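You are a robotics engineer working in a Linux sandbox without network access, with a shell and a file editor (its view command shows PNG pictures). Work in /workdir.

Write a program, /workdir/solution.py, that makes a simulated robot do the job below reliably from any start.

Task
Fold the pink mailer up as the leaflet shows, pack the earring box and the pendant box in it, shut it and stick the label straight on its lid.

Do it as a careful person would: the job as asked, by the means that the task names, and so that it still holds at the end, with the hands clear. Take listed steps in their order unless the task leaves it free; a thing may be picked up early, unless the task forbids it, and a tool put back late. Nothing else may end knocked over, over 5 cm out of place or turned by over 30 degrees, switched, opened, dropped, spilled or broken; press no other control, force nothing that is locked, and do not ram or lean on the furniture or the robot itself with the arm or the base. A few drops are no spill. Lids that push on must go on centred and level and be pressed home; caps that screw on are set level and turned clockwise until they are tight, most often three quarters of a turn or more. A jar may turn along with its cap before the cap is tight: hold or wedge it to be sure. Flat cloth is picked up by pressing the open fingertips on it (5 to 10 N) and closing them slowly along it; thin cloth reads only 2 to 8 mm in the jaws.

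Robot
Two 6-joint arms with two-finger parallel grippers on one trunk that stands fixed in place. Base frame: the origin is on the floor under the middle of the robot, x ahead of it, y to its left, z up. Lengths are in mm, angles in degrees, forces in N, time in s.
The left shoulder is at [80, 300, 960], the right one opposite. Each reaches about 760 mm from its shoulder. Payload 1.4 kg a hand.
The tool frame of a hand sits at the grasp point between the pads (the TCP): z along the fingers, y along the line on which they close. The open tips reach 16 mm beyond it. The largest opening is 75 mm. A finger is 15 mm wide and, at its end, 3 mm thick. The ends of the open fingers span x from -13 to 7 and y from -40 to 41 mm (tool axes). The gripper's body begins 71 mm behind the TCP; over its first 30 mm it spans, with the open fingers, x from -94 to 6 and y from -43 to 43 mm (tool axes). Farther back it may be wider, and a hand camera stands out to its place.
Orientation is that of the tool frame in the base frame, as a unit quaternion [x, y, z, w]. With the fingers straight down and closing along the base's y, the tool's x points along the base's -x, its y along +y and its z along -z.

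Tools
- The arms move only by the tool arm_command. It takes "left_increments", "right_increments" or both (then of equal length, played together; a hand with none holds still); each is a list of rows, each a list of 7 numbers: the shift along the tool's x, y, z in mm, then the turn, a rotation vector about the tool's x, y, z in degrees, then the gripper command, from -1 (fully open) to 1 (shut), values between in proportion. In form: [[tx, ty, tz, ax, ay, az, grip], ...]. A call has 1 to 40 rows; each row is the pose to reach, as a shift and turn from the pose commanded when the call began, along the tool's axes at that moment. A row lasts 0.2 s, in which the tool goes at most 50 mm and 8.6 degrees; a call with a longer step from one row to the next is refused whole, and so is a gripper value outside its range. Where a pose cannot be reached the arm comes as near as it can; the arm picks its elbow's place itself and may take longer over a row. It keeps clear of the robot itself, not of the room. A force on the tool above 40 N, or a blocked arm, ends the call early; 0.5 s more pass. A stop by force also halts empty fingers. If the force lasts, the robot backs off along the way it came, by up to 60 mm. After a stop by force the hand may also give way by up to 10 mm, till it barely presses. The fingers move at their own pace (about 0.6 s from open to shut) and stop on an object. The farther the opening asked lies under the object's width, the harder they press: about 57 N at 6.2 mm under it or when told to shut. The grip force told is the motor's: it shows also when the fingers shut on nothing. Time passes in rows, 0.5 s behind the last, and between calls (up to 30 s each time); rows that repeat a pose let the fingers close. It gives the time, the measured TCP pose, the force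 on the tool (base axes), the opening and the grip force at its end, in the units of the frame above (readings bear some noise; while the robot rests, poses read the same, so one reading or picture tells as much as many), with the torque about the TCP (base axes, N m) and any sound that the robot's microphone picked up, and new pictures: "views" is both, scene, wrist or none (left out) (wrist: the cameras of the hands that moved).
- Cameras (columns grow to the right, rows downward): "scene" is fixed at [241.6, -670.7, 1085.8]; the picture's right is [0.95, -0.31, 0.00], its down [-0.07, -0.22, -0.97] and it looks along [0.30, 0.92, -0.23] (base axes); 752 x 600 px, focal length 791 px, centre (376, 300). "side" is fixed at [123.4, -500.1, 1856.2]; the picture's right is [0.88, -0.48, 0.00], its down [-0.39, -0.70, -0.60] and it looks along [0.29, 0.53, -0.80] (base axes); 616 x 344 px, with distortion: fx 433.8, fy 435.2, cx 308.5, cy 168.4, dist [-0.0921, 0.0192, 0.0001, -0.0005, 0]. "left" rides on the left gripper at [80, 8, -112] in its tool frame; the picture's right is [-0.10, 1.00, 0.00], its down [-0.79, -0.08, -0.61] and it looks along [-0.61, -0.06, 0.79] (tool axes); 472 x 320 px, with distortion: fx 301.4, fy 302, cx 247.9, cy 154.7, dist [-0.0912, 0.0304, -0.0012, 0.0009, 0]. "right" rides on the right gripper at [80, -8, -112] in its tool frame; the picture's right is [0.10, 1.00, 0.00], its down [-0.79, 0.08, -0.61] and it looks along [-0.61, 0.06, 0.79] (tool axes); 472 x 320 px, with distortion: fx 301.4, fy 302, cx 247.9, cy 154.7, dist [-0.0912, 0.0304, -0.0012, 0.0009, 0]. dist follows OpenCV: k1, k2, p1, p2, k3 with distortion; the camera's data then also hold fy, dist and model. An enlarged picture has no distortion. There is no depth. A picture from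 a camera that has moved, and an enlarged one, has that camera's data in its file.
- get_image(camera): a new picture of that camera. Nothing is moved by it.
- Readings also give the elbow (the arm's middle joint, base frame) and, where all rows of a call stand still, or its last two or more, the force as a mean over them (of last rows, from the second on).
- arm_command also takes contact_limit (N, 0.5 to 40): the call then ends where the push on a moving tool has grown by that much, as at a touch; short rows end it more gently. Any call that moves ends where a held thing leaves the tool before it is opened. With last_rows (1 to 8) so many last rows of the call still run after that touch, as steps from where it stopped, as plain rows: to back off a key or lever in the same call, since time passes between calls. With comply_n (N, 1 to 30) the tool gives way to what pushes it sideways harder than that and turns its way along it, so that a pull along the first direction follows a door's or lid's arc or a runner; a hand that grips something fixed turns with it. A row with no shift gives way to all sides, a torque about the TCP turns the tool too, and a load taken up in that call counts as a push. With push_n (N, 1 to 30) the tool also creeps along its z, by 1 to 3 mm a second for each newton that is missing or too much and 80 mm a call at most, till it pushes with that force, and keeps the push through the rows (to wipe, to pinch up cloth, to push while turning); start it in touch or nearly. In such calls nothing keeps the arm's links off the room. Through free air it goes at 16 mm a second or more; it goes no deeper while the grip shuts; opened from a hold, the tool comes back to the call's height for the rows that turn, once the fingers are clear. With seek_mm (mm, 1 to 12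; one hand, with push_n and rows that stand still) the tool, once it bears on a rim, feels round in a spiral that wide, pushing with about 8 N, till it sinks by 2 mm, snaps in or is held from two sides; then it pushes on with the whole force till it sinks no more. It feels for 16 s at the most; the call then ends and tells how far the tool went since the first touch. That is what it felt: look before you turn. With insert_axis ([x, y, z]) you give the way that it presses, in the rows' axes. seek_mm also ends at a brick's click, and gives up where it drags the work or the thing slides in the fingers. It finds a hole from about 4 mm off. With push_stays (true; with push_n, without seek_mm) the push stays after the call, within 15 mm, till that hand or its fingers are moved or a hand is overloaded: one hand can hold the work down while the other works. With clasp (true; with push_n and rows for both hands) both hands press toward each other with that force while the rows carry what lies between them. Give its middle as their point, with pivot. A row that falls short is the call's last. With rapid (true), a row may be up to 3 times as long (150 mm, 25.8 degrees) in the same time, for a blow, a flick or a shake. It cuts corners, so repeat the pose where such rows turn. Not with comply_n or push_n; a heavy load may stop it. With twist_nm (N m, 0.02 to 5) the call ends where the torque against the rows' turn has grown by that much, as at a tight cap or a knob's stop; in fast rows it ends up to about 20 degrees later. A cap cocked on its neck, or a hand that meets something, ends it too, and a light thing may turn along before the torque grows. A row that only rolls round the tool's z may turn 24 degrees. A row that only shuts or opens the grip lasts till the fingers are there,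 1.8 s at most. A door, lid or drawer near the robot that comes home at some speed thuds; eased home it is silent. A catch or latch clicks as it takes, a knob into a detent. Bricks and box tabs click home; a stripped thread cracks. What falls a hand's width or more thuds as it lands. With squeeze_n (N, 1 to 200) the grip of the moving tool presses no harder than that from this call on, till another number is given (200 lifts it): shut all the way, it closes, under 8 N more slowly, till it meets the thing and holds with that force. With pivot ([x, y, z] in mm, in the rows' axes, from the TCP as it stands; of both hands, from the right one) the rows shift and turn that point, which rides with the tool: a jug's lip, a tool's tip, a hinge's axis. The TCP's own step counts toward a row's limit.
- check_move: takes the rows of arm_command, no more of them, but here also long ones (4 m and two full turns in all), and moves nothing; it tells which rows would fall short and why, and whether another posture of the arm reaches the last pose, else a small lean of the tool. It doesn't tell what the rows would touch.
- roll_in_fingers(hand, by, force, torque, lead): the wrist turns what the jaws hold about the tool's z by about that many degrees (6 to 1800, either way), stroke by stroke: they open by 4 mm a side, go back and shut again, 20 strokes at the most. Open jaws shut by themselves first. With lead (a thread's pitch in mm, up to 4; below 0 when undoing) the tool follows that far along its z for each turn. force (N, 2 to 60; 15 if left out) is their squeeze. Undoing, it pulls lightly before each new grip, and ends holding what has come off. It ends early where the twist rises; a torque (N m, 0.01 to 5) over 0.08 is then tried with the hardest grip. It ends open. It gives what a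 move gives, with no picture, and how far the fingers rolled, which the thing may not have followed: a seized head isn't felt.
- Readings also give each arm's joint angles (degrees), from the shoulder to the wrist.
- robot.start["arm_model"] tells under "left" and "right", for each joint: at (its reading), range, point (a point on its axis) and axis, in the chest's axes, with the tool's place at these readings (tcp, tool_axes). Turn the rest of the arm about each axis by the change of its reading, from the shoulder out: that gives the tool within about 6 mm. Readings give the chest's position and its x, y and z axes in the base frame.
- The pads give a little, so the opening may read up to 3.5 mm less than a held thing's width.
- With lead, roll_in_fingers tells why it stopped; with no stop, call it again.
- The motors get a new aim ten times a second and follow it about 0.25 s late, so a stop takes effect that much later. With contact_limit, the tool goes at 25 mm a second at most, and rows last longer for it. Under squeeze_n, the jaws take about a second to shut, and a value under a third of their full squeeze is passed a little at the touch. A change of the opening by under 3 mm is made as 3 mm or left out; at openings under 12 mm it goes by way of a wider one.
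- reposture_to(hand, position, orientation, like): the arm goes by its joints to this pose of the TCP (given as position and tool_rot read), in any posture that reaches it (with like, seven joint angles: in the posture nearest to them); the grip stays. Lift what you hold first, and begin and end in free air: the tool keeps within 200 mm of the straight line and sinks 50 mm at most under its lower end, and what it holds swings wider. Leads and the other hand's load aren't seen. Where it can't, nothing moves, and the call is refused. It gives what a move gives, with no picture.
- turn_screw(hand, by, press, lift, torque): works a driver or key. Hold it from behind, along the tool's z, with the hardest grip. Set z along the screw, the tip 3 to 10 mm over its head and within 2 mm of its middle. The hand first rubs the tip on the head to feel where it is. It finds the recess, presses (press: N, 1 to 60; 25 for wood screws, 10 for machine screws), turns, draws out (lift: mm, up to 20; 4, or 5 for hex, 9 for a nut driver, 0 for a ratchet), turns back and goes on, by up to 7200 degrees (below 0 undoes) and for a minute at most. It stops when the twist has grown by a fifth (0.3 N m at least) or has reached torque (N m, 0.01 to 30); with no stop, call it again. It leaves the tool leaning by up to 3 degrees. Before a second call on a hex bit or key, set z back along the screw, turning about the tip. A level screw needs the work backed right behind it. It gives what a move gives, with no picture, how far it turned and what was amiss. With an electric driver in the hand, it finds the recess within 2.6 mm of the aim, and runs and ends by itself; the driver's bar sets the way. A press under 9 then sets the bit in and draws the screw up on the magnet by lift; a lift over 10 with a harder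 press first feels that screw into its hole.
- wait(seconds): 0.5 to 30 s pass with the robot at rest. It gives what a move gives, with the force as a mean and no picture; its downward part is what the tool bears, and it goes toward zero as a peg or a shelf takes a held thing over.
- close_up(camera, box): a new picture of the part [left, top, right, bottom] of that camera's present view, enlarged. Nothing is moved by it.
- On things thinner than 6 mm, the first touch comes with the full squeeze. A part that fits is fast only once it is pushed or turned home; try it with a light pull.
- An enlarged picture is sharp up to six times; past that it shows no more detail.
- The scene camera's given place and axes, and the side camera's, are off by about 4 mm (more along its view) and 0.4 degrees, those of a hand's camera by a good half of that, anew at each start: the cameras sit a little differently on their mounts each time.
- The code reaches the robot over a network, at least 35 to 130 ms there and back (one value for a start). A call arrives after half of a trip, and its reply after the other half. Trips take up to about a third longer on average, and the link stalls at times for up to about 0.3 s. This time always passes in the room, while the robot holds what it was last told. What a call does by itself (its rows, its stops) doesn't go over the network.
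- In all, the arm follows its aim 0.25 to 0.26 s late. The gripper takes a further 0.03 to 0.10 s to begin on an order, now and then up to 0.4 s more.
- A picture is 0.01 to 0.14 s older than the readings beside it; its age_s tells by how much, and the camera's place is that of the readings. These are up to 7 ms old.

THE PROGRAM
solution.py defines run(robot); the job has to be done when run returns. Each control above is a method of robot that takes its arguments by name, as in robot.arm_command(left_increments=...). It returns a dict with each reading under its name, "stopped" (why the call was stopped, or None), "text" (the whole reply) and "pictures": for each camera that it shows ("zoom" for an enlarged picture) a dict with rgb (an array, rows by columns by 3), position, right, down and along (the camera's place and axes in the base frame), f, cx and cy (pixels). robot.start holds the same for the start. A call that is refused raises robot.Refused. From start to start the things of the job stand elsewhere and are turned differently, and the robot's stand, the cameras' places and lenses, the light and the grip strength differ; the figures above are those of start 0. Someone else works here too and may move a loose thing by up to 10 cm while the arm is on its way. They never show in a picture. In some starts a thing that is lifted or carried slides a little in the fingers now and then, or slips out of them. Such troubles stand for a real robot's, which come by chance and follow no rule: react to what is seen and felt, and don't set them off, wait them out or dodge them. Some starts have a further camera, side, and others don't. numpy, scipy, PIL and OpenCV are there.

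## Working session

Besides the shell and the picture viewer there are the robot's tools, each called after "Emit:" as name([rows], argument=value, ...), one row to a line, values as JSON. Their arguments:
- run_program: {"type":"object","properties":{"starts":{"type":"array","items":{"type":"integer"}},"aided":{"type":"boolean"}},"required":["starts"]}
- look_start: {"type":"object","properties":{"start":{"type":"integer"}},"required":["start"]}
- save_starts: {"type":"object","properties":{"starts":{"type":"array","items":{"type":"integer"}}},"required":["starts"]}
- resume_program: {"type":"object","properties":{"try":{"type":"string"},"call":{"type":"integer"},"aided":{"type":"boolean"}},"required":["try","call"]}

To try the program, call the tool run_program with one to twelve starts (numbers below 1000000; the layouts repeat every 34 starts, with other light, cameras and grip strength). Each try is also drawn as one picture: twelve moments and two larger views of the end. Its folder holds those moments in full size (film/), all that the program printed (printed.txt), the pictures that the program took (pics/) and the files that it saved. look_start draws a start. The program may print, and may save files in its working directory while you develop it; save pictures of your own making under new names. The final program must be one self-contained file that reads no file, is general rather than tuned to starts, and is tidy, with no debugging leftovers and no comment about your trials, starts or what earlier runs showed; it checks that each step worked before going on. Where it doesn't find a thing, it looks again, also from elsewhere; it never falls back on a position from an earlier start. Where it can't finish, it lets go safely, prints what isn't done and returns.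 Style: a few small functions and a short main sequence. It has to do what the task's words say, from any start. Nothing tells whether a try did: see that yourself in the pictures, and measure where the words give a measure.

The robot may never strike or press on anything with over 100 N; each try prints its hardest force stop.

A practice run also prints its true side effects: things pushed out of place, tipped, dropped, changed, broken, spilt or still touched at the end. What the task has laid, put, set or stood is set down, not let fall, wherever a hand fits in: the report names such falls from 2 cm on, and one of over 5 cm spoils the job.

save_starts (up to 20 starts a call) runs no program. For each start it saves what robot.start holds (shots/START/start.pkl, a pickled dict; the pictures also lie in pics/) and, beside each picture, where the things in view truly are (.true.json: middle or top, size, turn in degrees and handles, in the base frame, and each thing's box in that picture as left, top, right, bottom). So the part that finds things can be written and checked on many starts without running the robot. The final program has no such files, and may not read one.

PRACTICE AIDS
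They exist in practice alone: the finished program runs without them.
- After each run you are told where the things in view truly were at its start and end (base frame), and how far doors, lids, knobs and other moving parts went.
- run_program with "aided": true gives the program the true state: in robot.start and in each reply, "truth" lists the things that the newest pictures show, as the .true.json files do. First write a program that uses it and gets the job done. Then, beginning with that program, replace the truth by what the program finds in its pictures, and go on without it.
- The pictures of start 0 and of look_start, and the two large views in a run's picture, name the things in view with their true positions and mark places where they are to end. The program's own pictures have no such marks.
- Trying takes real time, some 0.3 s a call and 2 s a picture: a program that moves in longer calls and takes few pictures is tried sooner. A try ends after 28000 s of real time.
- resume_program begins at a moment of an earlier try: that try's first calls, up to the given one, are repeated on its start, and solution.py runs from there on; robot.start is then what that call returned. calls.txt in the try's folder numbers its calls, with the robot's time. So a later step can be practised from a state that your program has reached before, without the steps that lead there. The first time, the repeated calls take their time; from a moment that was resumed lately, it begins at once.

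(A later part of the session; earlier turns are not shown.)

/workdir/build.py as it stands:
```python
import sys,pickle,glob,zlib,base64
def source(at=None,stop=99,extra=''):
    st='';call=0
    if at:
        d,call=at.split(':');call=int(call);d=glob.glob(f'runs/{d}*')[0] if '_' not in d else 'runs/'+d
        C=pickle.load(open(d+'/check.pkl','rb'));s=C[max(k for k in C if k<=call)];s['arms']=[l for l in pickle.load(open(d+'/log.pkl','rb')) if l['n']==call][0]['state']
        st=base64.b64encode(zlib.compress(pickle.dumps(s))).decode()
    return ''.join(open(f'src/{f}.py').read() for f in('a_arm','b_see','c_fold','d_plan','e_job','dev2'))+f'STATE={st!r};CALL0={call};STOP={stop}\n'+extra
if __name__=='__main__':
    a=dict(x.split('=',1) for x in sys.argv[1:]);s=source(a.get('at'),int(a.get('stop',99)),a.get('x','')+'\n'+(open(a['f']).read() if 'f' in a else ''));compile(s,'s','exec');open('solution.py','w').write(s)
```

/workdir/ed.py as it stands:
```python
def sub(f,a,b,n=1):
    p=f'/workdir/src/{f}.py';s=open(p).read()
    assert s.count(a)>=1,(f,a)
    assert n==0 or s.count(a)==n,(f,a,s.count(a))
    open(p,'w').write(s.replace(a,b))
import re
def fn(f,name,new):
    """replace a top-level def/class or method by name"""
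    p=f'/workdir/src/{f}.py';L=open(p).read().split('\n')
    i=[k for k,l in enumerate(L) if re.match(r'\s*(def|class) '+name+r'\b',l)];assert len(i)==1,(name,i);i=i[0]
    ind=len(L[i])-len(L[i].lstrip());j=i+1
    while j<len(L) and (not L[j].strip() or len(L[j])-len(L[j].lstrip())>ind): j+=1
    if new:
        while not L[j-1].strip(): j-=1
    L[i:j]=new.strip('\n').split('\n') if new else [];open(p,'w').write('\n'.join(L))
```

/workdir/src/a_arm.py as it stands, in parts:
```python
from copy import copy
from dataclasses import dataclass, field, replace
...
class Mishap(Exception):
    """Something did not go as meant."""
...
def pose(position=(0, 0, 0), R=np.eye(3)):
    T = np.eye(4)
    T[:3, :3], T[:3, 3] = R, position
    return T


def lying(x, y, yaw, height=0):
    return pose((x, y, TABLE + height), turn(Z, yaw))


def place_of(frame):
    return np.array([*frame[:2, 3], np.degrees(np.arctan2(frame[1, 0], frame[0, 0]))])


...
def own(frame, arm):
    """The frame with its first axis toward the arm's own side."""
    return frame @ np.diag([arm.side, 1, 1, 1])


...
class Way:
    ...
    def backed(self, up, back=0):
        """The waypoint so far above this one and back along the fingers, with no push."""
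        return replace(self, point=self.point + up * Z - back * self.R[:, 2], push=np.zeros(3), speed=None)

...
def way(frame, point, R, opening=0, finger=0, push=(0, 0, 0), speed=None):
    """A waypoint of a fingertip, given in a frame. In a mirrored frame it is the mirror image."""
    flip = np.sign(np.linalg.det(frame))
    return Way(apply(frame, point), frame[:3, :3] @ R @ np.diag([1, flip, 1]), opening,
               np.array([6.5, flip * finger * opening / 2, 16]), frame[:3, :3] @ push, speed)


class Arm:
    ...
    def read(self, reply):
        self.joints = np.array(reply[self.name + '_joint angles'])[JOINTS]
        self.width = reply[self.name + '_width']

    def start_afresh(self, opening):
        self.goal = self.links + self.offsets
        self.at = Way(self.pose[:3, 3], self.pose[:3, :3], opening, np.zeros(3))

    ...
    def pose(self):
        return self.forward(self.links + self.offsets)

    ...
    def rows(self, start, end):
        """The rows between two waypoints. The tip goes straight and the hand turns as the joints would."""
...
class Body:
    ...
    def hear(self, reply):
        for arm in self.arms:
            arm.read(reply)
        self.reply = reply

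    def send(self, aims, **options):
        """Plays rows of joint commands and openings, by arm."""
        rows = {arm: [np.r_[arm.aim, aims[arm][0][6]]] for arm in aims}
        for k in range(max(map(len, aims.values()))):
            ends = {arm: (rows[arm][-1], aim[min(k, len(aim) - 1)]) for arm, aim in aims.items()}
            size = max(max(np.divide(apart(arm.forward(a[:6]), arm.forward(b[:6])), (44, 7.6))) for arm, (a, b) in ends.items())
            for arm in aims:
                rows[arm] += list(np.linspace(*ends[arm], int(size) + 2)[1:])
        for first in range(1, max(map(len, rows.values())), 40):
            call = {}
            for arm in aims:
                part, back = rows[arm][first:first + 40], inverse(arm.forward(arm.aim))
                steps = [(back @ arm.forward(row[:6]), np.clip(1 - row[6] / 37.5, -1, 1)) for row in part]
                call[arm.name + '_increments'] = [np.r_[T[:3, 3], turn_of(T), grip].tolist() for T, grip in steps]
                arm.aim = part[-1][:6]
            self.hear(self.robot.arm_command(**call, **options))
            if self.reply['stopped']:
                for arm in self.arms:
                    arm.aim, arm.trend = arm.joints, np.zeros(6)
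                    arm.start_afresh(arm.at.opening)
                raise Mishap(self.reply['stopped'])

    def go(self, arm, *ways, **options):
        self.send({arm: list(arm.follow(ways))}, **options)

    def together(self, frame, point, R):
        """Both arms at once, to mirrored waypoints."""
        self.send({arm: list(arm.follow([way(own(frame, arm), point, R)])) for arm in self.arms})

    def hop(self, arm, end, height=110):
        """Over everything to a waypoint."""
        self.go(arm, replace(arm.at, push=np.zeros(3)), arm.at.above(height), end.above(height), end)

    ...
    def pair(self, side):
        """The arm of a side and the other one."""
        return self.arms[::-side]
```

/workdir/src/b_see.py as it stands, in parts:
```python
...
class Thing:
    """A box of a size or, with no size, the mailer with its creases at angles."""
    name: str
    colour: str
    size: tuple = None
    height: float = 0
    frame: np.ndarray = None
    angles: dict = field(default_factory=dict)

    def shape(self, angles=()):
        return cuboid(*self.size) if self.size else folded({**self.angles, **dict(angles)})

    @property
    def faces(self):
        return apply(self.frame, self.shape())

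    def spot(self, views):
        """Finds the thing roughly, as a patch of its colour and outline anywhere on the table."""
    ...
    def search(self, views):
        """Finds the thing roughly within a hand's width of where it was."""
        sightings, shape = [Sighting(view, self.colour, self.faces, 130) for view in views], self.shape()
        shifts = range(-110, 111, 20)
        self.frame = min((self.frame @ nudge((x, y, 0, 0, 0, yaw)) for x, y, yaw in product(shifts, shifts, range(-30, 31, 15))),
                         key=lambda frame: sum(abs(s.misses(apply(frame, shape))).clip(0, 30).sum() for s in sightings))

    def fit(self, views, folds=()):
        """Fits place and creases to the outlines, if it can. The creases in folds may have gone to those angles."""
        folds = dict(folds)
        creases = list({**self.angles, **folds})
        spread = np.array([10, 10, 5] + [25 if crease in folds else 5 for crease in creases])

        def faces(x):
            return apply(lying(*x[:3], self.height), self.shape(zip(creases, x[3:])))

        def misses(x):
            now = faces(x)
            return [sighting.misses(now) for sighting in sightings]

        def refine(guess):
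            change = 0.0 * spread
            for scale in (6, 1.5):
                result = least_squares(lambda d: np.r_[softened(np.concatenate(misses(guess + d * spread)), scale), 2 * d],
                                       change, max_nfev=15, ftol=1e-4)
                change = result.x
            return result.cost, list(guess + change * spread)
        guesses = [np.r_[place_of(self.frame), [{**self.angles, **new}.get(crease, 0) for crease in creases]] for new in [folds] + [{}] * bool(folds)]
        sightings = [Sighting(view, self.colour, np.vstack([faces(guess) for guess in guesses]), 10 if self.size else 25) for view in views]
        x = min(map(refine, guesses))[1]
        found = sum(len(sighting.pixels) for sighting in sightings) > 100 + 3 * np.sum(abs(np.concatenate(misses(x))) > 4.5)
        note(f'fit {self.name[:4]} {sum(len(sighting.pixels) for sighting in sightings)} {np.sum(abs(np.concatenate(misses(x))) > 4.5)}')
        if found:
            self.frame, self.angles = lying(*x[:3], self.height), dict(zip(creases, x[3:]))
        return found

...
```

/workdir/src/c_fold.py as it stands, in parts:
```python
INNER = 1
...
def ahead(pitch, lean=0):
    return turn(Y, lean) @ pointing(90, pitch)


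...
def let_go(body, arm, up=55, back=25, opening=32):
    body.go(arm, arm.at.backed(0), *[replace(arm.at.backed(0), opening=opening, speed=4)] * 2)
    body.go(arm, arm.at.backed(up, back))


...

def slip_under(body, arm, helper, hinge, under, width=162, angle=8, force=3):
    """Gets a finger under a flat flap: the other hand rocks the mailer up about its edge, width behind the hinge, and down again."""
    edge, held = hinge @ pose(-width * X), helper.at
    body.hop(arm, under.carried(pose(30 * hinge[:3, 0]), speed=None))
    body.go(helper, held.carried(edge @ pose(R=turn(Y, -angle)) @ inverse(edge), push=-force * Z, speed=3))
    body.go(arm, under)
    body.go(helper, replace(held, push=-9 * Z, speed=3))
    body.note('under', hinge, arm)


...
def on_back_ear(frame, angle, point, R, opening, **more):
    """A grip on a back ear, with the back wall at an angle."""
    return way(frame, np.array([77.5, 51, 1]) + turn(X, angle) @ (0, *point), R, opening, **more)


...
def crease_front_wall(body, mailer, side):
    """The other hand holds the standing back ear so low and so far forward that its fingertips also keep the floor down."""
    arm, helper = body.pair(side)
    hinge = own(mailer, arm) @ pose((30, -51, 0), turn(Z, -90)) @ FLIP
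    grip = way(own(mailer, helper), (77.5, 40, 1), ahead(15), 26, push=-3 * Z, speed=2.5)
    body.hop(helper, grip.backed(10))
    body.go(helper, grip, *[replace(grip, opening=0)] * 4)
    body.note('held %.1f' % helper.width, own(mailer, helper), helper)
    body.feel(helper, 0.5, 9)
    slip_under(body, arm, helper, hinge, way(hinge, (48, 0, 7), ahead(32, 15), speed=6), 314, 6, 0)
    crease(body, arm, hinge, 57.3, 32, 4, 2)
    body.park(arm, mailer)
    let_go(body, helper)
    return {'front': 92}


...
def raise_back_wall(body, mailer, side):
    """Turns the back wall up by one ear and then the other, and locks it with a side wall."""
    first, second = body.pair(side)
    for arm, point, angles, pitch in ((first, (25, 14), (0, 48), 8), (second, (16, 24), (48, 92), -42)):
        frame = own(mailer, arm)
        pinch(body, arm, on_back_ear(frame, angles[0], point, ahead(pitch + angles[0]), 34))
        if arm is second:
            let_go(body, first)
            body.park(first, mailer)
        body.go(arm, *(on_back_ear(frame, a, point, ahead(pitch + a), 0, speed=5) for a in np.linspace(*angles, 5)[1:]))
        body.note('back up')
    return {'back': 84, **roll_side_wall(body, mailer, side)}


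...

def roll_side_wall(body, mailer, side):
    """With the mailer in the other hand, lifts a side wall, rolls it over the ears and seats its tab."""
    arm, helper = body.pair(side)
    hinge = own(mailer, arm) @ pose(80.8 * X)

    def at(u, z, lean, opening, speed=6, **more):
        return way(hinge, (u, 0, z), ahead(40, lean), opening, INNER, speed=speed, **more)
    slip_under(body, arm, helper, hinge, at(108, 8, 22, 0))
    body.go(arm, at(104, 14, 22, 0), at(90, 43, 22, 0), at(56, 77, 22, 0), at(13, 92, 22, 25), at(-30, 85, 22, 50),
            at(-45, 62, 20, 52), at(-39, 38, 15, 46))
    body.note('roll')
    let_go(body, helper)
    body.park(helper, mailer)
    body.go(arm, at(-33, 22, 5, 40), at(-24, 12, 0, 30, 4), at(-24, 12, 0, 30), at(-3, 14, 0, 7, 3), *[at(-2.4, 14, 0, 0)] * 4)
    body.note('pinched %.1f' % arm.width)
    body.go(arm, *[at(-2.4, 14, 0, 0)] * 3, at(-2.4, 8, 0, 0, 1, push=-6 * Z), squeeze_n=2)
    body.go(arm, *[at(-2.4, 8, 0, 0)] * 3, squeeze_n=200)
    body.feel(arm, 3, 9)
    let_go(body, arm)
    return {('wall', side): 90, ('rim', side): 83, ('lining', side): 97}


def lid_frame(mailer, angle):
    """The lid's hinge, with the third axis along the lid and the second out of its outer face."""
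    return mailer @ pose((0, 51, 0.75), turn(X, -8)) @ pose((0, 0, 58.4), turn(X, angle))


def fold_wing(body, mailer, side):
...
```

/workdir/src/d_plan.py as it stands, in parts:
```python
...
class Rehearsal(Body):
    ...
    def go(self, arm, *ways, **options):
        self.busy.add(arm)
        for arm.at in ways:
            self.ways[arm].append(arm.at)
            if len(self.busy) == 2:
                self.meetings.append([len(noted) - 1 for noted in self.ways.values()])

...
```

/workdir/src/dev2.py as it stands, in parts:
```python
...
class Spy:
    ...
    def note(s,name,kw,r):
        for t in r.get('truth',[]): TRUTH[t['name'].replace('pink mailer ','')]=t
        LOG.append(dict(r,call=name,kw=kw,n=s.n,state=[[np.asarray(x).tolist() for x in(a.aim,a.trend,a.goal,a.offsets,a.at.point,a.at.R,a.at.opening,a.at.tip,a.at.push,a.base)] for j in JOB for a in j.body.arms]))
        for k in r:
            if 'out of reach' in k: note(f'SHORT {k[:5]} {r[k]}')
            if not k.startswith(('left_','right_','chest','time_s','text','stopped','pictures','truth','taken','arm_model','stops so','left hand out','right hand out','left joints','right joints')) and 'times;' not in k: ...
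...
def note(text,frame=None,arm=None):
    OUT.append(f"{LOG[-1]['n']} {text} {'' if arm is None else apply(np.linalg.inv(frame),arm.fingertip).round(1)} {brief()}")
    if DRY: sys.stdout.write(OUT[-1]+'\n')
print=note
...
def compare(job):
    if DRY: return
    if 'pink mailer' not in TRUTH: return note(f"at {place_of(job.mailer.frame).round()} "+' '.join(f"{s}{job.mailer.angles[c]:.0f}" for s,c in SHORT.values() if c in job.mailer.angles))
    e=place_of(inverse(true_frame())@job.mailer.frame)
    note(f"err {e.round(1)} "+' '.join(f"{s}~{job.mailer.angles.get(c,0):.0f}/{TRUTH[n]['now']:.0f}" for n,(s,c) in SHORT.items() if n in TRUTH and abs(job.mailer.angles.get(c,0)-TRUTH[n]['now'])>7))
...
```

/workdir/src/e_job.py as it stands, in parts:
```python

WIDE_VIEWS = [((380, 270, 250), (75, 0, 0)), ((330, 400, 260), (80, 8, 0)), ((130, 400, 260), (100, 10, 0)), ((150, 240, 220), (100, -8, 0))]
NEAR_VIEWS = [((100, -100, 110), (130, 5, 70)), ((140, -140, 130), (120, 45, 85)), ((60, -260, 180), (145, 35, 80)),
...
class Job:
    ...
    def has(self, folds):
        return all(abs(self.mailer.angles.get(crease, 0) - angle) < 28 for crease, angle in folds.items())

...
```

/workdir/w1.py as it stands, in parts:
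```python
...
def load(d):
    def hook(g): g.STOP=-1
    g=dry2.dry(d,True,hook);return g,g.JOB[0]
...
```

```bash
cd /workdir && grep -h -A2 " roll " runs/0[3-6]*/printed.txt | cut -c1-170 | tail -32; python tr.py 079_start9 160 178
```

```text
94 roll [189   3  14] M385,1,741,-86,0 F89 B91 rFE91 rBE92 lO11 lT8 lI8
95 roll [173   3  44] M385,1,741,-86,0 F89 B91 rFE91 rBE92 lO23 lT13 lI12
96 roll [137   4  80] M385,0,741,-86,0 B91 lFE91 rFE91 rBE92 lO50 lT11 lI9
97 roll [95  2 91] M385,0,741,-86,0 B91 lFE91 rFE91 rBE92 lO77 lT8 lI6
98 roll [52  3 86] M385,0,741,-86,0 B91 lFE91 rFE91 lBE92 rBE92 lO90 lT31 lI14
99 roll [36  4 65] M385,0,741,-86,0 B91 lFE91 rFE91 lBE92 rBE92 lO90 lT70 lI12
100 roll [37  5 44] M385,0,741,-86,0 B91 lFE91 rFE91 lBE92 rBE92 lO90 lT100 lI11
101 roll [51  8 29] M386,-1,741,-86,0 B91 lFE91 rFE91 lBE92 rBE92 lO90 lT103 lI39
102 roll [64  9 27] M386,-3,741,-86,0 B91 lFE91 rFE91 lBE92 rBE93 lO90 lT99 lI65
103 pinched 12.5 [72  9 28] M386,-3,741,-86,0 B91 lFE91 rFE91 lBE92 rBE93 lO90 lT92 lI74
--
95 roll [37  3 43] M385,0,741,-87,0 F89 B90 lFE91 rFE91 lBE92 rBE92 lO88 lI16
98 alone [36  3 43] M385,1,741,-87,0 F89 B85 lFE91 lBE89 lO88 lI15
99 pinched 6.1 [66  8 21] M390,-14,745,-86,3 F89 B82 lFE90 lBE90 lO90 lI107
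--
104 roll [35  6 46] M392,-9,742,-85,1 F89 B82 lFE90 rFE91 lBE90 rBE92 lO90 lI105 rO90 rT82 rI32
107 alone [36  7 45] M392,-9,741,-85,0 F89 B82 rFE91 rBE91 lI102 rO89 rT84 rI30
108 pinched 5.4 [70  7 20] M392,-3,743,-85,1 F88 B82 rFE90 rBE90 lI102 rO90 rT64 rI116
--
95 roll [38  2 42] M384,1,741,-86,0 B90 lFE91 rFE91 lBE92 rBE92 lO88 lT97 lI17
98 alone [38  3 42] M385,1,741,-86,0 F89 B86 lFE90 lBE89 lO88 lT99 lI14
99 pinched 6.2 [72  3 18] M387,-5,742,-86,1 F89 B82 lFE90 lBE90 lO90 lT74 lI106
--
106 roll [35  4 47] M388,-1,741,-86,0 F89 lFE90 rFE90 lBE89 rBE91 lO90 lT81 lI99 rO90 rT86 rI24
109 alone [36  5 46] M388,0,741,-85,0 F89 B83 rFE90 rBE90 lT82 lI97 rO89 rT88 rI24
110 pinched 6.1 [72  6 19] M385,3,742,-84,1 F89 B83 rFE90 rBE90 lI97 rO90 rT68 rI112
160 arm l[-74.7  36.9  97.1] want[-74.  38.  98.] w32.2 g0.0 f[ 0.  2. -3.]  
161 arm l[-244.3  -47.5  155.6] want[-245.  -51.  150.] w0.0 g40.6 f[2. 2. 0.]  
162 arm r[79.1 29.9 20.7] want[81. 30. 16.] w1.1 g53.5 f[-0.  1.  4.] B91 rBE91 M410,13,-81 
163 arm l[-214.7   10.6    6.6] want[-216.   13.    8.] w0.0 g41.2 f[-0.  1.  3.]  
164 arm r[80.4 29.7 20.5] want[82. 28. 17.] w1.1 g52.9 f[-2.  1.  3.] rO8 
165 arm l[-198.3   13.9    8.2] want[-190.   10.    8.] w0.0 g40.7 f[-4. -3.  2.] M413,9,-81 
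166 arm r[78.  28.4 18.6] want[78. 26. 16.] w1.1 g53.3 f[ 3. -5. 14.] lO11 lT7 lI6 rO1 
167 arm l[-36.2  11.9  50. ] want[-43.   4.  38.] w46.1 g0.8 f[-2. -2.  4.] lO90 lT16 lI93 lW-3 
168 arm r[78.3 29.9 20.1] want[78. 26. 16.] w32.0 g0.1 f[ 1. -2.  2.] B54 lI99 
169 arm r[73.6  4.8 85.8] want[77.  7. 87.] w32.0 g0.0 f[ 0.  2. -2.]  
170 arm r[ 222.1 -114.1  151.5] want[ 224. -113.  150.] w0.0 g40.4 f[-0.  3. -1.]  
171 arm l[-76.   11.2  35.9] want[-97.  -6.  14.] w8.9 g46.4 f[-2. -1.  6.] lT41 lI128 M428,-6,-81 
172 arm l[-70.2  10.8  37.9] want[-95.  -9.   8.] w21.6 g5.8 f[-1. -4. 16.] B57 lT33 lI110 
173 arm l[-76.4  12.   37.1] want[-95.  -9.   8.] w9.0 g42.5 f[-2. -4. 11.] lT42 lI125 
174 arm l[-67.1   9.2  26.4] want[-88.  -9.   8.] w32.2 g0.4 f[-1. -1.  3.] lT30 lI115 M428,3,-82 
175 arm l[-60.9  16.8  83.7] want[-60.  15.  82.] w32.2 g1.1 f[-1.  0. -3.] M380,27,-86 
176 arm l[-80.   17.5 152.5] want[-78.  16. 150.] w6.0 g24.6 f[-0.  2. -0.] F88 lT52 lI126 M282,193,-121 
177 arm r[331.2 263.2 150.5] want[331. 267. 150.] w0.0 g40.8 f[-2.  2. -0.] B60 
178 get  
```

```bash
cd /workdir && python - <<'EOF'
import pickle
L=pickle.load(open('runs/079_start9/log.pkl','rb'))
for l in L:
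    if l['n'] in(162,166,167,168): print(l['n'],{t['name'][12:]:t['now'] for t in l['truth'] if 'now' in t})
EOF
grep -h -B3 " roll " runs/04[3-6]*/printed.txt | cut -c1-170 | head -20; grep -n "def roll_side_wall" -A22 old/src_071/c_fold.py
```

```text
162 {'right back ear': 91.0, 'right outer wall': 0.2, 'right front ear': 91.0, 'right wall top': 0.8, 'right lid wing': 1.2, 'back wall': 91.0, 'right inner wall': 0.6, 'front wall': 90.5, 'lid': 0.0, 'left back ear': 91.0, 'left front ear': 90.5}
166 {'right back ear': 92.0, 'left inner wall': 6.1, 'right outer wall': 1.1, 'right front ear': 91.0, 'left wall top': 6.6, 'right wall top': 0.7, 'right lid wing': 1.2, 'back wall': 91.8, 'left outer wall': 10.8, 'right inner wall': 0.6, 'front wall': 90.5}
167 {'right back ear': 92.4, 'left inner wall': 92.9, 'left wall top': 16.5, 'left outer wall': 90.4, 'left back ear': 91.3, 'left front ear': 90.8, 'right front ear': 91.0, 'right outer wall': 0.9, 'left lid wing': -2.9, 'right wall top': 0.7, 'right lid wing': 1.2}
168 {'left inner wall': 99.2, 'left wall top': 13.6, 'right back ear': 92.5, 'left outer wall': 90.1, 'left front ear': 90.8, 'left back ear': 90.8, 'right outer wall': 0.8, 'right front ear': 91.0, 'right wall top': 0.7, 'front wall': 90.4, 'back wall': 53.8}
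92 tilted  M384,0,751,-86,7 F89 B91 rFE91 rBE92 rO7
95 roll [37  3 43] M385,0,741,-87,0 F89 B90 lFE91 rFE91 lBE92 rBE92 lO88 lI16
98 alone [36  3 43] M385,1,741,-87,0 F89 B85 lFE91 lBE89 lO88 lI15
99 pinched 6.1 [66  8 21] M390,-14,745,-86,3 F89 B82 lFE90 lBE90 lO90 lI107
101 tilted  M391,-10,755,-86,10 F89 B82 lFE90 lBE90 lO90 lI107
104 roll [35  6 46] M392,-9,742,-85,1 F89 B82 lFE90 rFE91 lBE90 rBE92 lO90 lI105 rO90 rT82 rI32
--
92 tilted  M384,0,751,-86,7 F89 B91 rFE91 rBE92 rO7
95 roll [38  2 42] M384,1,741,-86,0 B90 lFE91 rFE91 lBE92 rBE92 lO88 lT97 lI17
--
99 pinched 6.2 [72  3 18] M387,-5,742,-86,1 F89 B82 lFE90 lBE90 lO90 lT74 lI106
100 seated 6.5 [74  4 11] M388,-5,741,-85,0 F89 B82 lFE90 lBE90 lO90 lT81 lI100
103 tilted  M386,-2,751,-85,8 F89 B82 lFE89 lBE89 lO90 lT81 lI99
106 roll [35  4 47] M388,-1,741,-86,0 F89 lFE90 rFE90 lBE89 rBE91 lO90 lT81 lI99 rO90 rT86 rI24
```

```bash
cd /workdir && cat > x1.py <<'EOF'
def trial(job):
    body=job.body;arm,helper=body.pair(-1);mailer=job.mailer.frame
    hinge = own(mailer, arm) @ pose(80.8 * X)
    def at(u, z, lean, opening, speed=6, **more):
        return way(hinge, (u, 0, z), ahead(40, lean), opening, INNER, speed=speed, **more)
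    for w in (at(-33, 22, 5, 40), at(-24, 12, 0, 30, 4), at(-3, 14, 0, 7, 3)):
        body.go(arm,w);note('w%.1f'%arm.width,hinge,arm)
    body.go(arm,*[at(-2.4, 14, 0, 0)] * 4);note('pinched %.1f'%arm.width,hinge,arm)
    body.go(arm, *[at(-2.4, 14, 0, 0)] * 3, at(-2.4, 8, 0, 0, 1, push=-6 * Z), squeeze_n=2);note('push %.1f'%arm.width,hinge,arm)
    body.go(arm, *[at(-2.4, 8, 0, 0)] * 3, squeeze_n=200);note('end %.1f'%arm.width,hinge,arm)
EOF
python build.py at=079_start9:167 f=x1.py
```

```text
(no output)
```

Emit:
resume_program(try="079_start9", call=167, aided=true)

```text
start 9: the program ran to its end; ended at 412 s after 3 calls; force stops 0; side effects: mailer right back ear is still touched; mailer left side is still touched; mailer left inner is still touched; picture: runs/080_start9/film.png
truly, at the start (base frame, mm): pink mailer middle [398.0, 17.0, 741.0], turned -76.0 degrees; earring box middle [448.0, 272.0, 749.0], turned 8.0 degrees; pink mailer inside top [402.0, 18.0, 742.0], turned -76.0 degrees; pendant box middle [369.0, 354.0, 749.0], turned 118.0 degrees; label middle [578.0, -217.0, 802.0], turned -81.0 degrees; black clay slug middle [435.0, -420.0, 747.0], turned -90.0 degrees; white clay slug middle [435.0, -485.0, 747.0], turned -90.0 degrees; pink mailer left inner wall middle [355.0, 183.0, 741.0], turned to -0.0 degrees (shut 90.0, open 0.0); pink mailer left front ear middle [297.0, 95.0, 741.0], turned to -0.0 degrees (shut 90.0, open 0.0); pink mailer left wall top middle [363.0, 154.0, 741.0], turned to -0.0 degrees (shut 90.0, open 0.0); pink mailer left outer wall middle [370.0, 124.0, 741.0], turned to -0.0 degrees (shut 90.0, open 0.0); purple clay slug middle [505.0, -425.0, 747.0], turned -90.0 degrees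; pink clay slug middle [505.0, -490.0, 747.0], turned -90.0 degrees; pink mailer left back ear middle [449.0, 134.0, 741.0], turned to 0.0 degrees (shut 90.0, open 0.0); pink mailer front wall middle [321.0, -3.0, 741.0], turned to 0.0 degrees (shut 90.0, open 0.0); daisy clay bead middle [435.0, 370.0, 748.0], turned -90.0 degrees
truly, at the end (base frame, mm): pink mailer middle [414.0, 11.0, 741.0], turned -80.0 degrees; earring box middle [508.0, 316.0, 749.0], turned -28.0 degrees; pink mailer inside top [418.0, 12.0, 742.0], turned -80.0 degrees; pendant box middle [369.0, 354.0, 749.0], turned 118.0 degrees; label middle [578.0, -217.0, 802.0], turned -81.0 degrees; pink mailer left inner wall middle [402.0, 85.0, 774.0], turned to 127.9 degrees (shut 90.0, open 0.0); pink mailer left outer wall middle [401.0, 90.0, 770.0], turned to 90.4 degrees (shut 90.0, open 0.0); pink mailer right back ear middle [455.0, -60.0, 768.0], turned to 93.6 degrees (shut 90.0, open 0.0); pink mailer left wall top middle [401.0, 88.0, 801.0], turned to 48.1 degrees (shut 90.0, open 0.0); pink mailer left back ear middle [429.0, 93.0, 768.0], turned to 90.1 degrees (shut 90.0, open 0.0); pink mailer left front ear middle [373.0, 83.0, 768.0], turned to 90.1 degrees (shut 90.0, open 0.0); pink mailer right front ear middle [399.0, -71.0, 768.0], turned to 91.0 degrees (shut 90.0, open 0.0); pink mailer right outer wall middle [433.0, -98.0, 741.0], turned to 0.8 degrees (shut 90.0, open 0.0); pink mailer right wall top middle [438.0, -128.0, 742.0], turned to 0.7 degrees (shut 90.0, open 0.0); pink mailer right lid wing middle [478.0, -74.0, 850.0], turned to 1.2 degrees (shut 90.0, open 0.0); pink mailer back wall middle [464.0, 19.0, 770.0], turned to 91.5 degrees (shut 90.0,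 open 0.0)
truly, parts that move: pink mailer left inner wall turns from 90 (shut) to 0 (open) degrees: -0 at the start, -0 to 136.6 on the way, 127.9 at the end; pink mailer left front ear turns from 90 (shut) to 0 (open) degrees: -0 at the start, -78 to 172.1 on the way, 90.1 at the end; pink mailer left wall top turns from 90 (shut) to 0 (open) degrees: -0 at the start, -0 to 48.1 on the way, 48.1 at the end; pink mailer left outer wall turns from 90 (shut) to 0 (open) degrees: -0 at the start, -2.6 to 90.5 on the way, 90.4 at the end; pink mailer left back ear turns from 90 (shut) to 0 (open) degrees: 0 at the start, -3.6 to 172 on the way, 90.1 at the end; pink mailer front wall turns from 90 (shut) to 0 (open) degrees: 0 at the start, 0 to 163.7 on the way, 90.5 at the end; pink mailer right front ear turns from 90 (shut) to 0 (open) degrees: -0 at the start, -78 to 172.1 on the way, 91 at the end; pink mailer right inner wall turns from 90 (shut) to 0 (open) degrees: -0 at the start, -0 to 0.7 on the way, 0.6 at the end
170 GAVE UP stopped in row 4 (left hand): the held thing left the tool; the commanded pose is now the measured one  lT48 lI128
```

```bash
cd /workdir && cat runs/080*/notes.txt; ls runs/080*/film
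```

```text
167 go  lFE91 lBE91 lO90 lT16 lI93 lW-3 rFE91 rBE92
168 w38.3 [-48.9  11.2  37.7] lI111 M414,10,-81
169 w30.4 [-35.7   7.4  20.4] B92 lI137
170 GAVE UP stopped in row 4 (left hand): the held thing left the tool; the commanded pose is now the measured one  lT48 lI128
00_146s.png
01_166s.png
02_175s.png
03_195s.png
04_220s.png
05_235s.png
06_263s.png
07_278s.png
08_314s.png
09_354s.png
10_377s.png
11_412s.png
```

```bash
cd /workdir && python - <<'EOF'
from ed import *
sub('a_arm','''            self.hear(self.robot.arm_command(**call, **options))
            if self.reply['stopped']:
                for arm in self.arms:
                    arm.aim, arm.trend = arm.joints, np.zeros(6)
                    arm.start_afresh(arm.at.opening)
                raise Mishap(self.reply['stopped'])
''','''            self.hear(self.robot.arm_command(**call, **options))
            if stop := self.reply['stopped']:
                return self.after_stop(stop, {arm: rows[arm][first:] for arm in aims}, options)

    def after_stop(self, stop, rows, options):
        """Card that flicks off a finger ends a call just as a lost load does. The move goes on; the fingers' width tells which it was."""
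        note(stop)
        rest = {arm: [np.r_[arm.aim, arm.at.opening]] for arm in self.arms}
        for arm in self.arms:
            arm.aim = arm.joints
        if slip := re.search(r'row (\\d+).*held thing', stop):
            return self.send({**rest, **{arm: rows[arm][int(slip[1]) - 1:] for arm in rows}}, **options)
        for arm in self.arms:
            arm.trend = np.zeros(6)
            arm.start_afresh(arm.at.opening)
        raise Mishap(stop)
''')
sub('a_arm','from copy import copy','import re\nfrom copy import copy')
sub('a_arm',"self.width = reply[self.name + '_width']","self.width, self.squeeze = reply[self.name + '_width'], reply[self.name + '_grip_force']")
fn('c_fold','roll_side_wall','''
def roll_side_wall(body, mailer, side):
    """With the mailer in the other hand, lifts a side wall, rolls it over the ears and seats its tab."""
    arm, helper = body.pair(side)
    hinge = own(mailer, arm) @ pose(80.8 * X)

    def at(u, z, lean, opening, speed=6, **more):
        return way(hinge, (u, 0, z), ahead(40, lean), opening, INNER, speed=speed, **more)
    slip_under(body, arm, helper, hinge, at(111, 8, 22, 0))
    body.go(arm, at(108, 24, 22, 0), at(98, 44, 22, 0), at(81, 63, 22, 0), at(56, 79, 22, 0), at(13, 89, 22, 25), at(-26, 83, 22, 48),
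            at(-43, 62, 20, 52), at(-39, 38, 15, 46))
    body.note('roll')
    body.go(helper, helper.at.backed(0))
    body.go(arm, at(-33, 22, 5, 40), at(-24, 12, 0, 30, 4), at(-24, 12, 0, 30))
    for _ in range(2):
        body.note('spring %.1f' % arm.squeeze)
        body.go(arm, at(-6, 14, 0, 9, 3), *[at(-2.4, 14, 0, 0)] * 4)
        body.note('pinched %.1f' % arm.width)
        body.go(arm, *[at(-2.4, 14, 0, 0)] * 3, at(-2.4, 8, 0, 0, 1, push=-6 * Z), squeeze_n=2)
        body.go(arm, *[at(-2.4, 8, 0, 0)] * 3, squeeze_n=200)
        body.note('seated %.1f' % arm.width)
        body.go(arm, *[at(-22, 12, 0, 30, 4)] * 3)
    body.note('spring %.1f' % arm.squeeze)
    body.go(arm, at(-22, 70, 0, 32))
    let_go(body, helper)
    return {('wall', side): 90, ('rim', side): 83, ('lining', side): 97}
''')
sub('c_fold',"return {'front': 92}","return {'front': 92, ('front ear', 1): -40, ('front ear', -1): -40}")
sub('e_job',"for crease, angle in folds.items())","for crease, angle in folds.items() if angle > 0)")
EOF
python - <<'EOF'
import pickle
print({k:v['step'] for k,v in pickle.load(open('/workdir/runs/079_start9/check.pkl','rb')).items()})
EOF
python build.py at=079_start9:141 x="TRIES=2"
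```

```text
{77: 0, 95: 1, 109: 2, 123: 3, 141: 4}
```

Emit:
resume_program(try="079_start9", call=141, aided=true)

```text
start 9: the program ran to its end; ended at 573 s after 99 calls; force stops 0; side effects: none; picture: runs/081_start9/film.png
truly, at the start (base frame, mm): pink mailer middle [398.0, 17.0, 741.0], turned -76.0 degrees; earring box middle [448.0, 272.0, 749.0], turned 8.0 degrees; pink mailer inside top [402.0, 18.0, 742.0], turned -76.0 degrees; pendant box middle [369.0, 354.0, 749.0], turned 118.0 degrees; label middle [578.0, -217.0, 802.0], turned -81.0 degrees; black clay slug middle [435.0, -420.0, 747.0], turned -90.0 degrees; white clay slug middle [435.0, -485.0, 747.0], turned -90.0 degrees; pink mailer left inner wall middle [355.0, 183.0, 741.0], turned to -0.0 degrees (shut 90.0, open 0.0); pink mailer left front ear middle [297.0, 95.0, 741.0], turned to -0.0 degrees (shut 90.0, open 0.0); pink mailer left wall top middle [363.0, 154.0, 741.0], turned to -0.0 degrees (shut 90.0, open 0.0); pink mailer left outer wall middle [370.0, 124.0, 741.0], turned to -0.0 degrees (shut 90.0, open 0.0); purple clay slug middle [505.0, -425.0, 747.0], turned -90.0 degrees; pink clay slug middle [505.0, -490.0, 747.0], turned -90.0 degrees; pink mailer left back ear middle [449.0, 134.0, 741.0], turned to 0.0 degrees (shut 90.0, open 0.0); pink mailer front wall middle [321.0, -3.0, 741.0], turned to 0.0 degrees (shut 90.0, open 0.0); daisy clay bead middle [435.0, 370.0, 748.0], turned -90.0 degrees
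truly, at the end (base frame, mm): pink mailer middle [412.0, -62.0, 741.0], turned -76.0 degrees; earring box middle [508.0, 316.0, 749.0], turned -28.0 degrees; pink mailer inside top [416.0, -61.0, 742.0], turned -76.0 degrees; pendant box middle [369.0, 354.0, 749.0], turned 118.0 degrees; label middle [578.0, -217.0, 802.0], turned -81.0 degrees; pink mailer left inner wall middle [369.0, 104.0, 742.0], turned to 0.0 degrees (shut 90.0, open 0.0); pink mailer right inner wall middle [444.0, -187.0, 783.0], turned to 7.9 degrees (shut 90.0, open 0.0); pink mailer left wall top middle [377.0, 75.0, 741.0], turned to 0.0 degrees (shut 90.0, open 0.0); pink mailer right wall top middle [446.0, -195.0, 753.0], turned to 88.4 degrees (shut 90.0, open 0.0); pink mailer right front ear middle [404.0, -145.0, 768.0], turned to 89.6 degrees (shut 90.0, open 0.0); pink mailer left outer wall middle [384.0, 44.0, 741.0], turned to 0.4 degrees (shut 90.0, open 0.0); black clay slug middle [435.0, -420.0, 747.0], turned -90.0 degrees; pink mailer left front ear middle [365.0, 7.0, 768.0], turned to 90.0 degrees (shut 90.0, open 0.0); pink mailer left back ear middle [446.0, 27.0, 776.0], turned to 90.9 degrees (shut 90.0, open 0.0); pink mailer right outer wall middle [439.0, -168.0, 746.0], turned to 9.8 degrees (shut 90.0, open 0.0); pink mailer left lid wing middle [514.0, 61.0, 817.0], turned to 0.3 degrees (shut 90.0, open 0.0)
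truly, parts that move: pink mailer left inner wall turns from 90 (shut) to 0 (open) degrees: -0 at the start, -0 to -0 on the way, 0 at the end; pink mailer left front ear turns from 90 (shut) to 0 (open) degrees: -0 at the start, -78 to 172.1 on the way, 90 at the end; pink mailer left wall top turns from 90 (shut) to 0 (open) degrees: -0 at the start, -0 to -0 on the way, 0 at the end; pink mailer left outer wall turns from 90 (shut) to 0 (open) degrees: -0 at the start, -2.6 to 8.4 on the way, 0.4 at the end; pink mailer left back ear turns from 90 (shut) to 0 (open) degrees: 0 at the start, -3.6 to 172 on the way, 90.9 at the end; pink mailer front wall turns from 90 (shut) to 0 (open) degrees: 0 at the start, 0 to 163.7 on the way, 91.9 at the end; pink mailer right front ear turns from 90 (shut) to 0 (open) degrees: -0 at the start, -78 to 172.1 on the way, 89.6 at the end; pink mailer right inner wall turns from 90 (shut) to 0 (open) degrees: -0 at the start, -0 to 22 on the way, 7.9 at the end
240 GAVE UP stand the back wall up and roll a side wall
```

```bash
cd /workdir && cat runs/081*/notes.txt
```

```text
141 go  lFE91 lBE95 rFE91
141 room here 1.10 best 0.02 of 747  M415,20,-78
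141 slide left [416.  20. -79.] [416. -55. -74.]  
154 fit pink 512 26  F90 lBE90 rBE91 M415,-58,-73
154 err [ 0.  -0.7 -0.4] lFE~112/91 rFE~103/91  
154 stand the back wall up and roll a side wall 0.02 [1]  
157 back up  B48
163 back up  B91 M412,-60,-75
167 under [114.5   1.    4.8] rO8 rT5 rI4 M417,-56,-73
168 roll  rO54 rT97 rI14 M426,-44,-70
170 spring 0.5  rO24 rT117
171 pinched 1.2  rO0 rT149 M424,-54,-72
173 seated 1.3  rT153
174 spring 0.3  rFE96 rBE96 rT156
175 pinched 1.3  rFE93 rBE93 rT152
177 seated 1.3  rT147 rI22
178 spring 0.1  rFE98 rBE98 rT153 rI17 M422,-57,-72
186 fit pink 417 171  B44 rFE91 rBE95 rO15 rT92 rI9 M417,-59,-73
186 fit pink 414 216  
199 fit pink 1394 277  
199 err [-0.2 -1.3 -0.7] lFE~113/90 rFE~103/91 rO~82/15 rT~198/92 rI~67/9  
199 stand the back wall up and roll a side wall: the card did not stay folded  
200 unreachable left [242. 150. 983.] [30. 13. 90. 86. 86. 20.] -1  
208 fit pink 522 27  
208 err [ 0.1 -2.1 -0.4] lFE~111/90 rFE~103/91 rO~83/15 rT~207/92 rI~75/9  
208 stand the back wall up and roll a side wall 0.02 [1]  
211 back up  B48 rBE90 rO12
217 back up  B91 rT89 M413,-62,-74
221 under [111.    0.7   6. ] M416,-61,-73
222 roll  
224 spring 0.0  
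225 pinched 1.2  
227 seated 1.2  
228 spring 0.0  
229 pinched 1.2  
231 seated 1.2  
232 spring 0.1  
240 fit pink 489 41  B44 M411,-62,-75
240 err [ 0.6 -2.  -0.1] lFE~109/90 rFE~103/90 rBE~97/90 rO~85/10 rT~215/88 rI~66/8  
240 stand the back wall up and roll a side wall: the card did not stay folded  
240 GAVE UP stand the back wall up and roll a side wall  
```

```bash
cd /workdir && python - <<'EOF'
from ed import *
sub('c_fold','''        body.note('back up')
''','''    body.go(second, on_back_ear(frame, 86, point, ahead(pitch + 86), 0, speed=5))
    body.note('back up')
''')
sub('c_fold','replace(held, push=-9 * Z, speed=3))','replace(held, push=-hold * Z, speed=3))')
sub('c_fold','angle=8, force=3)','angle=8, force=3, hold=5)')
sub('c_fold','314, 6, 0)','314, 7, 0, 11)')
sub('e_job','(150, 240, 220)','(150, 265, 220)')
sub('e_job',"abs(self.mailer.angles.get(crease, 0) - angle) < 28","self.mailer.angles.get(crease, 0) > angle - 25")
sub('b_see','''        guesses = [np.r_[place_of(self.frame), [{**self.angles, **new}.get(crease, 0) for crease in creases]] for new in [folds] + [{}] * bool(folds)]
''','''        before, after = (np.r_[place_of(self.frame), [{**self.angles, **new}.get(crease, 0) for crease in creases]] for new in ({}, folds))
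        guesses = np.linspace(after, before, 3 if folds else 1)
''')
sub('b_see','''            self.frame, self.angles = lying(*x[:3], self.height), dict(zip(creases, x[3:]))
''','''            self.frame, self.seen = lying(*x[:3], self.height), dict(zip(creases, x[3:]))
            self.angles.update({crease: angle if self.seen[crease] / angle > 0.75 else self.seen[crease] for crease, angle in folds.items()})
''')
sub('e_job',"self.mailer.angles.get(crease, 0) > angle - 25","self.mailer.angles.get(crease, 0) >= angle")
sub('b_see','''    angles: dict = field(default_factory=dict)
''','''    angles: dict = field(default_factory=dict)
    seen: dict = field(default_factory=dict)
''')
sub('dev2','job.mailer.angles','job.mailer.seen',0)
EOF
python build.py at=079_start9:141 x="TRIES=2"
```

```text
(no output)
```

Emit:
resume_program(try="079_start9", call=141, aided=true)

```text
start 9: the program ran to its end; ended at 588 s after 105 calls; force stops 0; side effects: none; picture: runs/082_start9/film.png
truly, at the start (base frame, mm): pink mailer middle [398.0, 17.0, 741.0], turned -76.0 degrees; earring box middle [448.0, 272.0, 749.0], turned 8.0 degrees; pink mailer inside top [402.0, 18.0, 742.0], turned -76.0 degrees; pendant box middle [369.0, 354.0, 749.0], turned 118.0 degrees; label middle [578.0, -217.0, 802.0], turned -81.0 degrees; black clay slug middle [435.0, -420.0, 747.0], turned -90.0 degrees; white clay slug middle [435.0, -485.0, 747.0], turned -90.0 degrees; pink mailer left inner wall middle [355.0, 183.0, 741.0], turned to -0.0 degrees (shut 90.0, open 0.0); pink mailer left front ear middle [297.0, 95.0, 741.0], turned to -0.0 degrees (shut 90.0, open 0.0); pink mailer left wall top middle [363.0, 154.0, 741.0], turned to -0.0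 degrees (shut 90.0, open 0.0); pink mailer left outer wall middle [370.0, 124.0, 741.0], turned to -0.0 degrees (shut 90.0, open 0.0); purple clay slug middle [505.0, -425.0, 747.0], turned -90.0 degrees; pink clay slug middle [505.0, -490.0, 747.0], turned -90.0 degrees; pink mailer left back ear middle [449.0, 134.0, 741.0], turned to 0.0 degrees (shut 90.0, open 0.0); pink mailer front wall middle [321.0, -3.0, 741.0], turned to 0.0 degrees (shut 90.0, open 0.0); daisy clay bead middle [435.0, 370.0, 748.0], turned -90.0 degrees
truly, at the end (base frame, mm): pink mailer middle [415.0, -40.0, 741.0], turned -71.0 degrees; earring box middle [508.0, 316.0, 749.0], turned -28.0 degrees; pendant box middle [369.0, 354.0, 749.0], turned 118.0 degrees; label middle [578.0, -217.0, 802.0], turned -81.0 degrees; pink mailer left lid wing middle [434.0, 66.0, 850.0], turned to 0.3 degrees (shut 90.0, open 0.0); pink mailer left wall top middle [390.0, 34.0, 799.0], turned to 87.3 degrees (shut 90.0, open 0.0); pink mailer left outer wall middle [389.0, 36.0, 770.0], turned to 89.5 degrees (shut 90.0, open 0.0); pink mailer left inner wall middle [390.0, 32.0, 771.0], turned to 91.9 degrees (shut 90.0, open 0.0); pink mailer left back ear middle [417.0, 44.0, 769.0], turned to 89.5 degrees (shut 90.0, open 0.0); pink mailer right front ear middle [414.0, -124.0, 768.0], turned to 89.4 degrees (shut 90.0, open 0.0); pink mailer left front ear middle [363.0, 25.0, 768.0], turned to 89.4 degrees (shut 90.0, open 0.0); pink mailer right wall top middle [441.0, -115.0, 799.0], turned to 87.5 degrees (shut 90.0, open 0.0); black clay slug middle [435.0, -420.0, 747.0], turned -90.0 degrees; pink mailer right outer wall middle [441.0, -117.0, 770.0], turned to 89.5 degrees (shut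 90.0, open 0.0); pink mailer right lid wing middle [495.0, -112.0, 850.0], turned to 1.1 degrees (shut 90.0, open 0.0); pink mailer right inner wall middle [440.0, -112.0, 771.0], turned to 91.8 degrees (shut 90.0, open 0.0)
truly, parts that move: pink mailer left inner wall turns from 90 (shut) to 0 (open) degrees: -0 at the start, -0 to 109.1 on the way, 91.9 at the end; pink mailer left front ear turns from 90 (shut) to 0 (open) degrees: -0 at the start, -0 to 90.8 on the way, 89.4 at the end; pink mailer left wall top turns from 90 (shut) to 0 (open) degrees: -0 at the start, -0.1 to 102 on the way, 87.3 at the end; pink mailer left outer wall turns from 90 (shut) to 0 (open) degrees: -0 at the start, -1.5 to 90.4 on the way, 89.5 at the end; pink mailer left back ear turns from 90 (shut) to 0 (open) degrees: 0 at the start, 0 to 95.1 on the way, 89.5 at the end; pink mailer front wall turns from 90 (shut) to 0 (open) degrees: 0 at the start, 0 to 90.5 on the way, 90.3 at the end; pink mailer right inner wall turns from 90 (shut) to 0 (open) degrees: 0.7 at the start, 0.6 to 108.1 on the way, 91.8 at the end; pink mailer right front ear turns from 90 (shut) to 0 (open) degrees: 91.3 at the start, 89.4 to 91.3 on the way, 89.4 at the end
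246 GAVE UP roll the other side wall
```

```bash
cd /workdir && cat runs/082*/notes.txt
```

```text
141 go  F90 lFE91 lBE95 rFE91
141 room here 0.99 best 0.02 of 747  M415,20,-78
141 slide left [416.  20. -79.] [416. -40. -74.]  
154 fit pink 511 28  lBE88 rBE91 M416,-41,-73
154 err [-1.3 -0.9 -0.3] lFE~112/91 rFE~104/91  
154 stand the back wall up and roll a side wall 0.02 [-1]  
164 back up  B87 lBE91 M412,-40,-70
168 under [114.8   1.7   5.5] lO9 lT5 lI5
169 roll  lO90 lT100 lI11
171 spring 0.0  lI48 M411,-44,-70
172 pinched 5.8  lT71 lI109
173 !! heard click  lT91 lI90
174 seated 5.8  
175 spring 0.1  
176 pinched 5.8  
178 seated 5.8  
179 spring 0.1  
187 fit pink 466 5  M414,-41,-71
187 err [ 0.9 -0.6 -0.4] lFE~112/89 lBE~97/89 rFE~105/91  
187 roll the other side wall 0.01 [1]  
193 under [112.9   2.1   7.3] rO9 rT5 rI5
194 roll  rO88 rT96 rI19 M413,-38,-70
196 spring 0.7  rT100 rI51
197 pinched 6.2  rT72 rI108
198 !! heard click  rT89 rI92
199 seated 5.6  
200 spring 0.1  
201 pinched 5.6  M414,-41,-71
203 seated 5.6  
204 spring 0.1  
212 fit pink 505 25  lT88
212 err [-0.2  0.6 -1. ] lFE~112/89 lBE~97/90 rFE~101/89 rT~116/87 rI~67/92  
212 roll the other side wall: the card did not stay folded  
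221 fit pink 465 1  
221 err [ 0.1 -0.4 -0.9] lFE~112/89 lBE~97/90 rFE~101/89 rI~67/92  
221 roll the other side wall 0.01 [1]  
227 under [110.3  -0.3   7. ] 
228 roll  
230 spring 0.1  
231 pinched 5.6  
233 seated 5.6  
234 spring 0.1  
235 pinched 5.6  
237 seated 5.5  
238 spring 0.1  
246 fit pink 480 0  
246 err [ 0.8 -0.3 -0.5] lFE~112/89 lBE~97/90 rFE~101/89 rI~67/92  
246 roll the other side wall: the card did not stay folded  
246 GAVE UP roll the other side wall  
```

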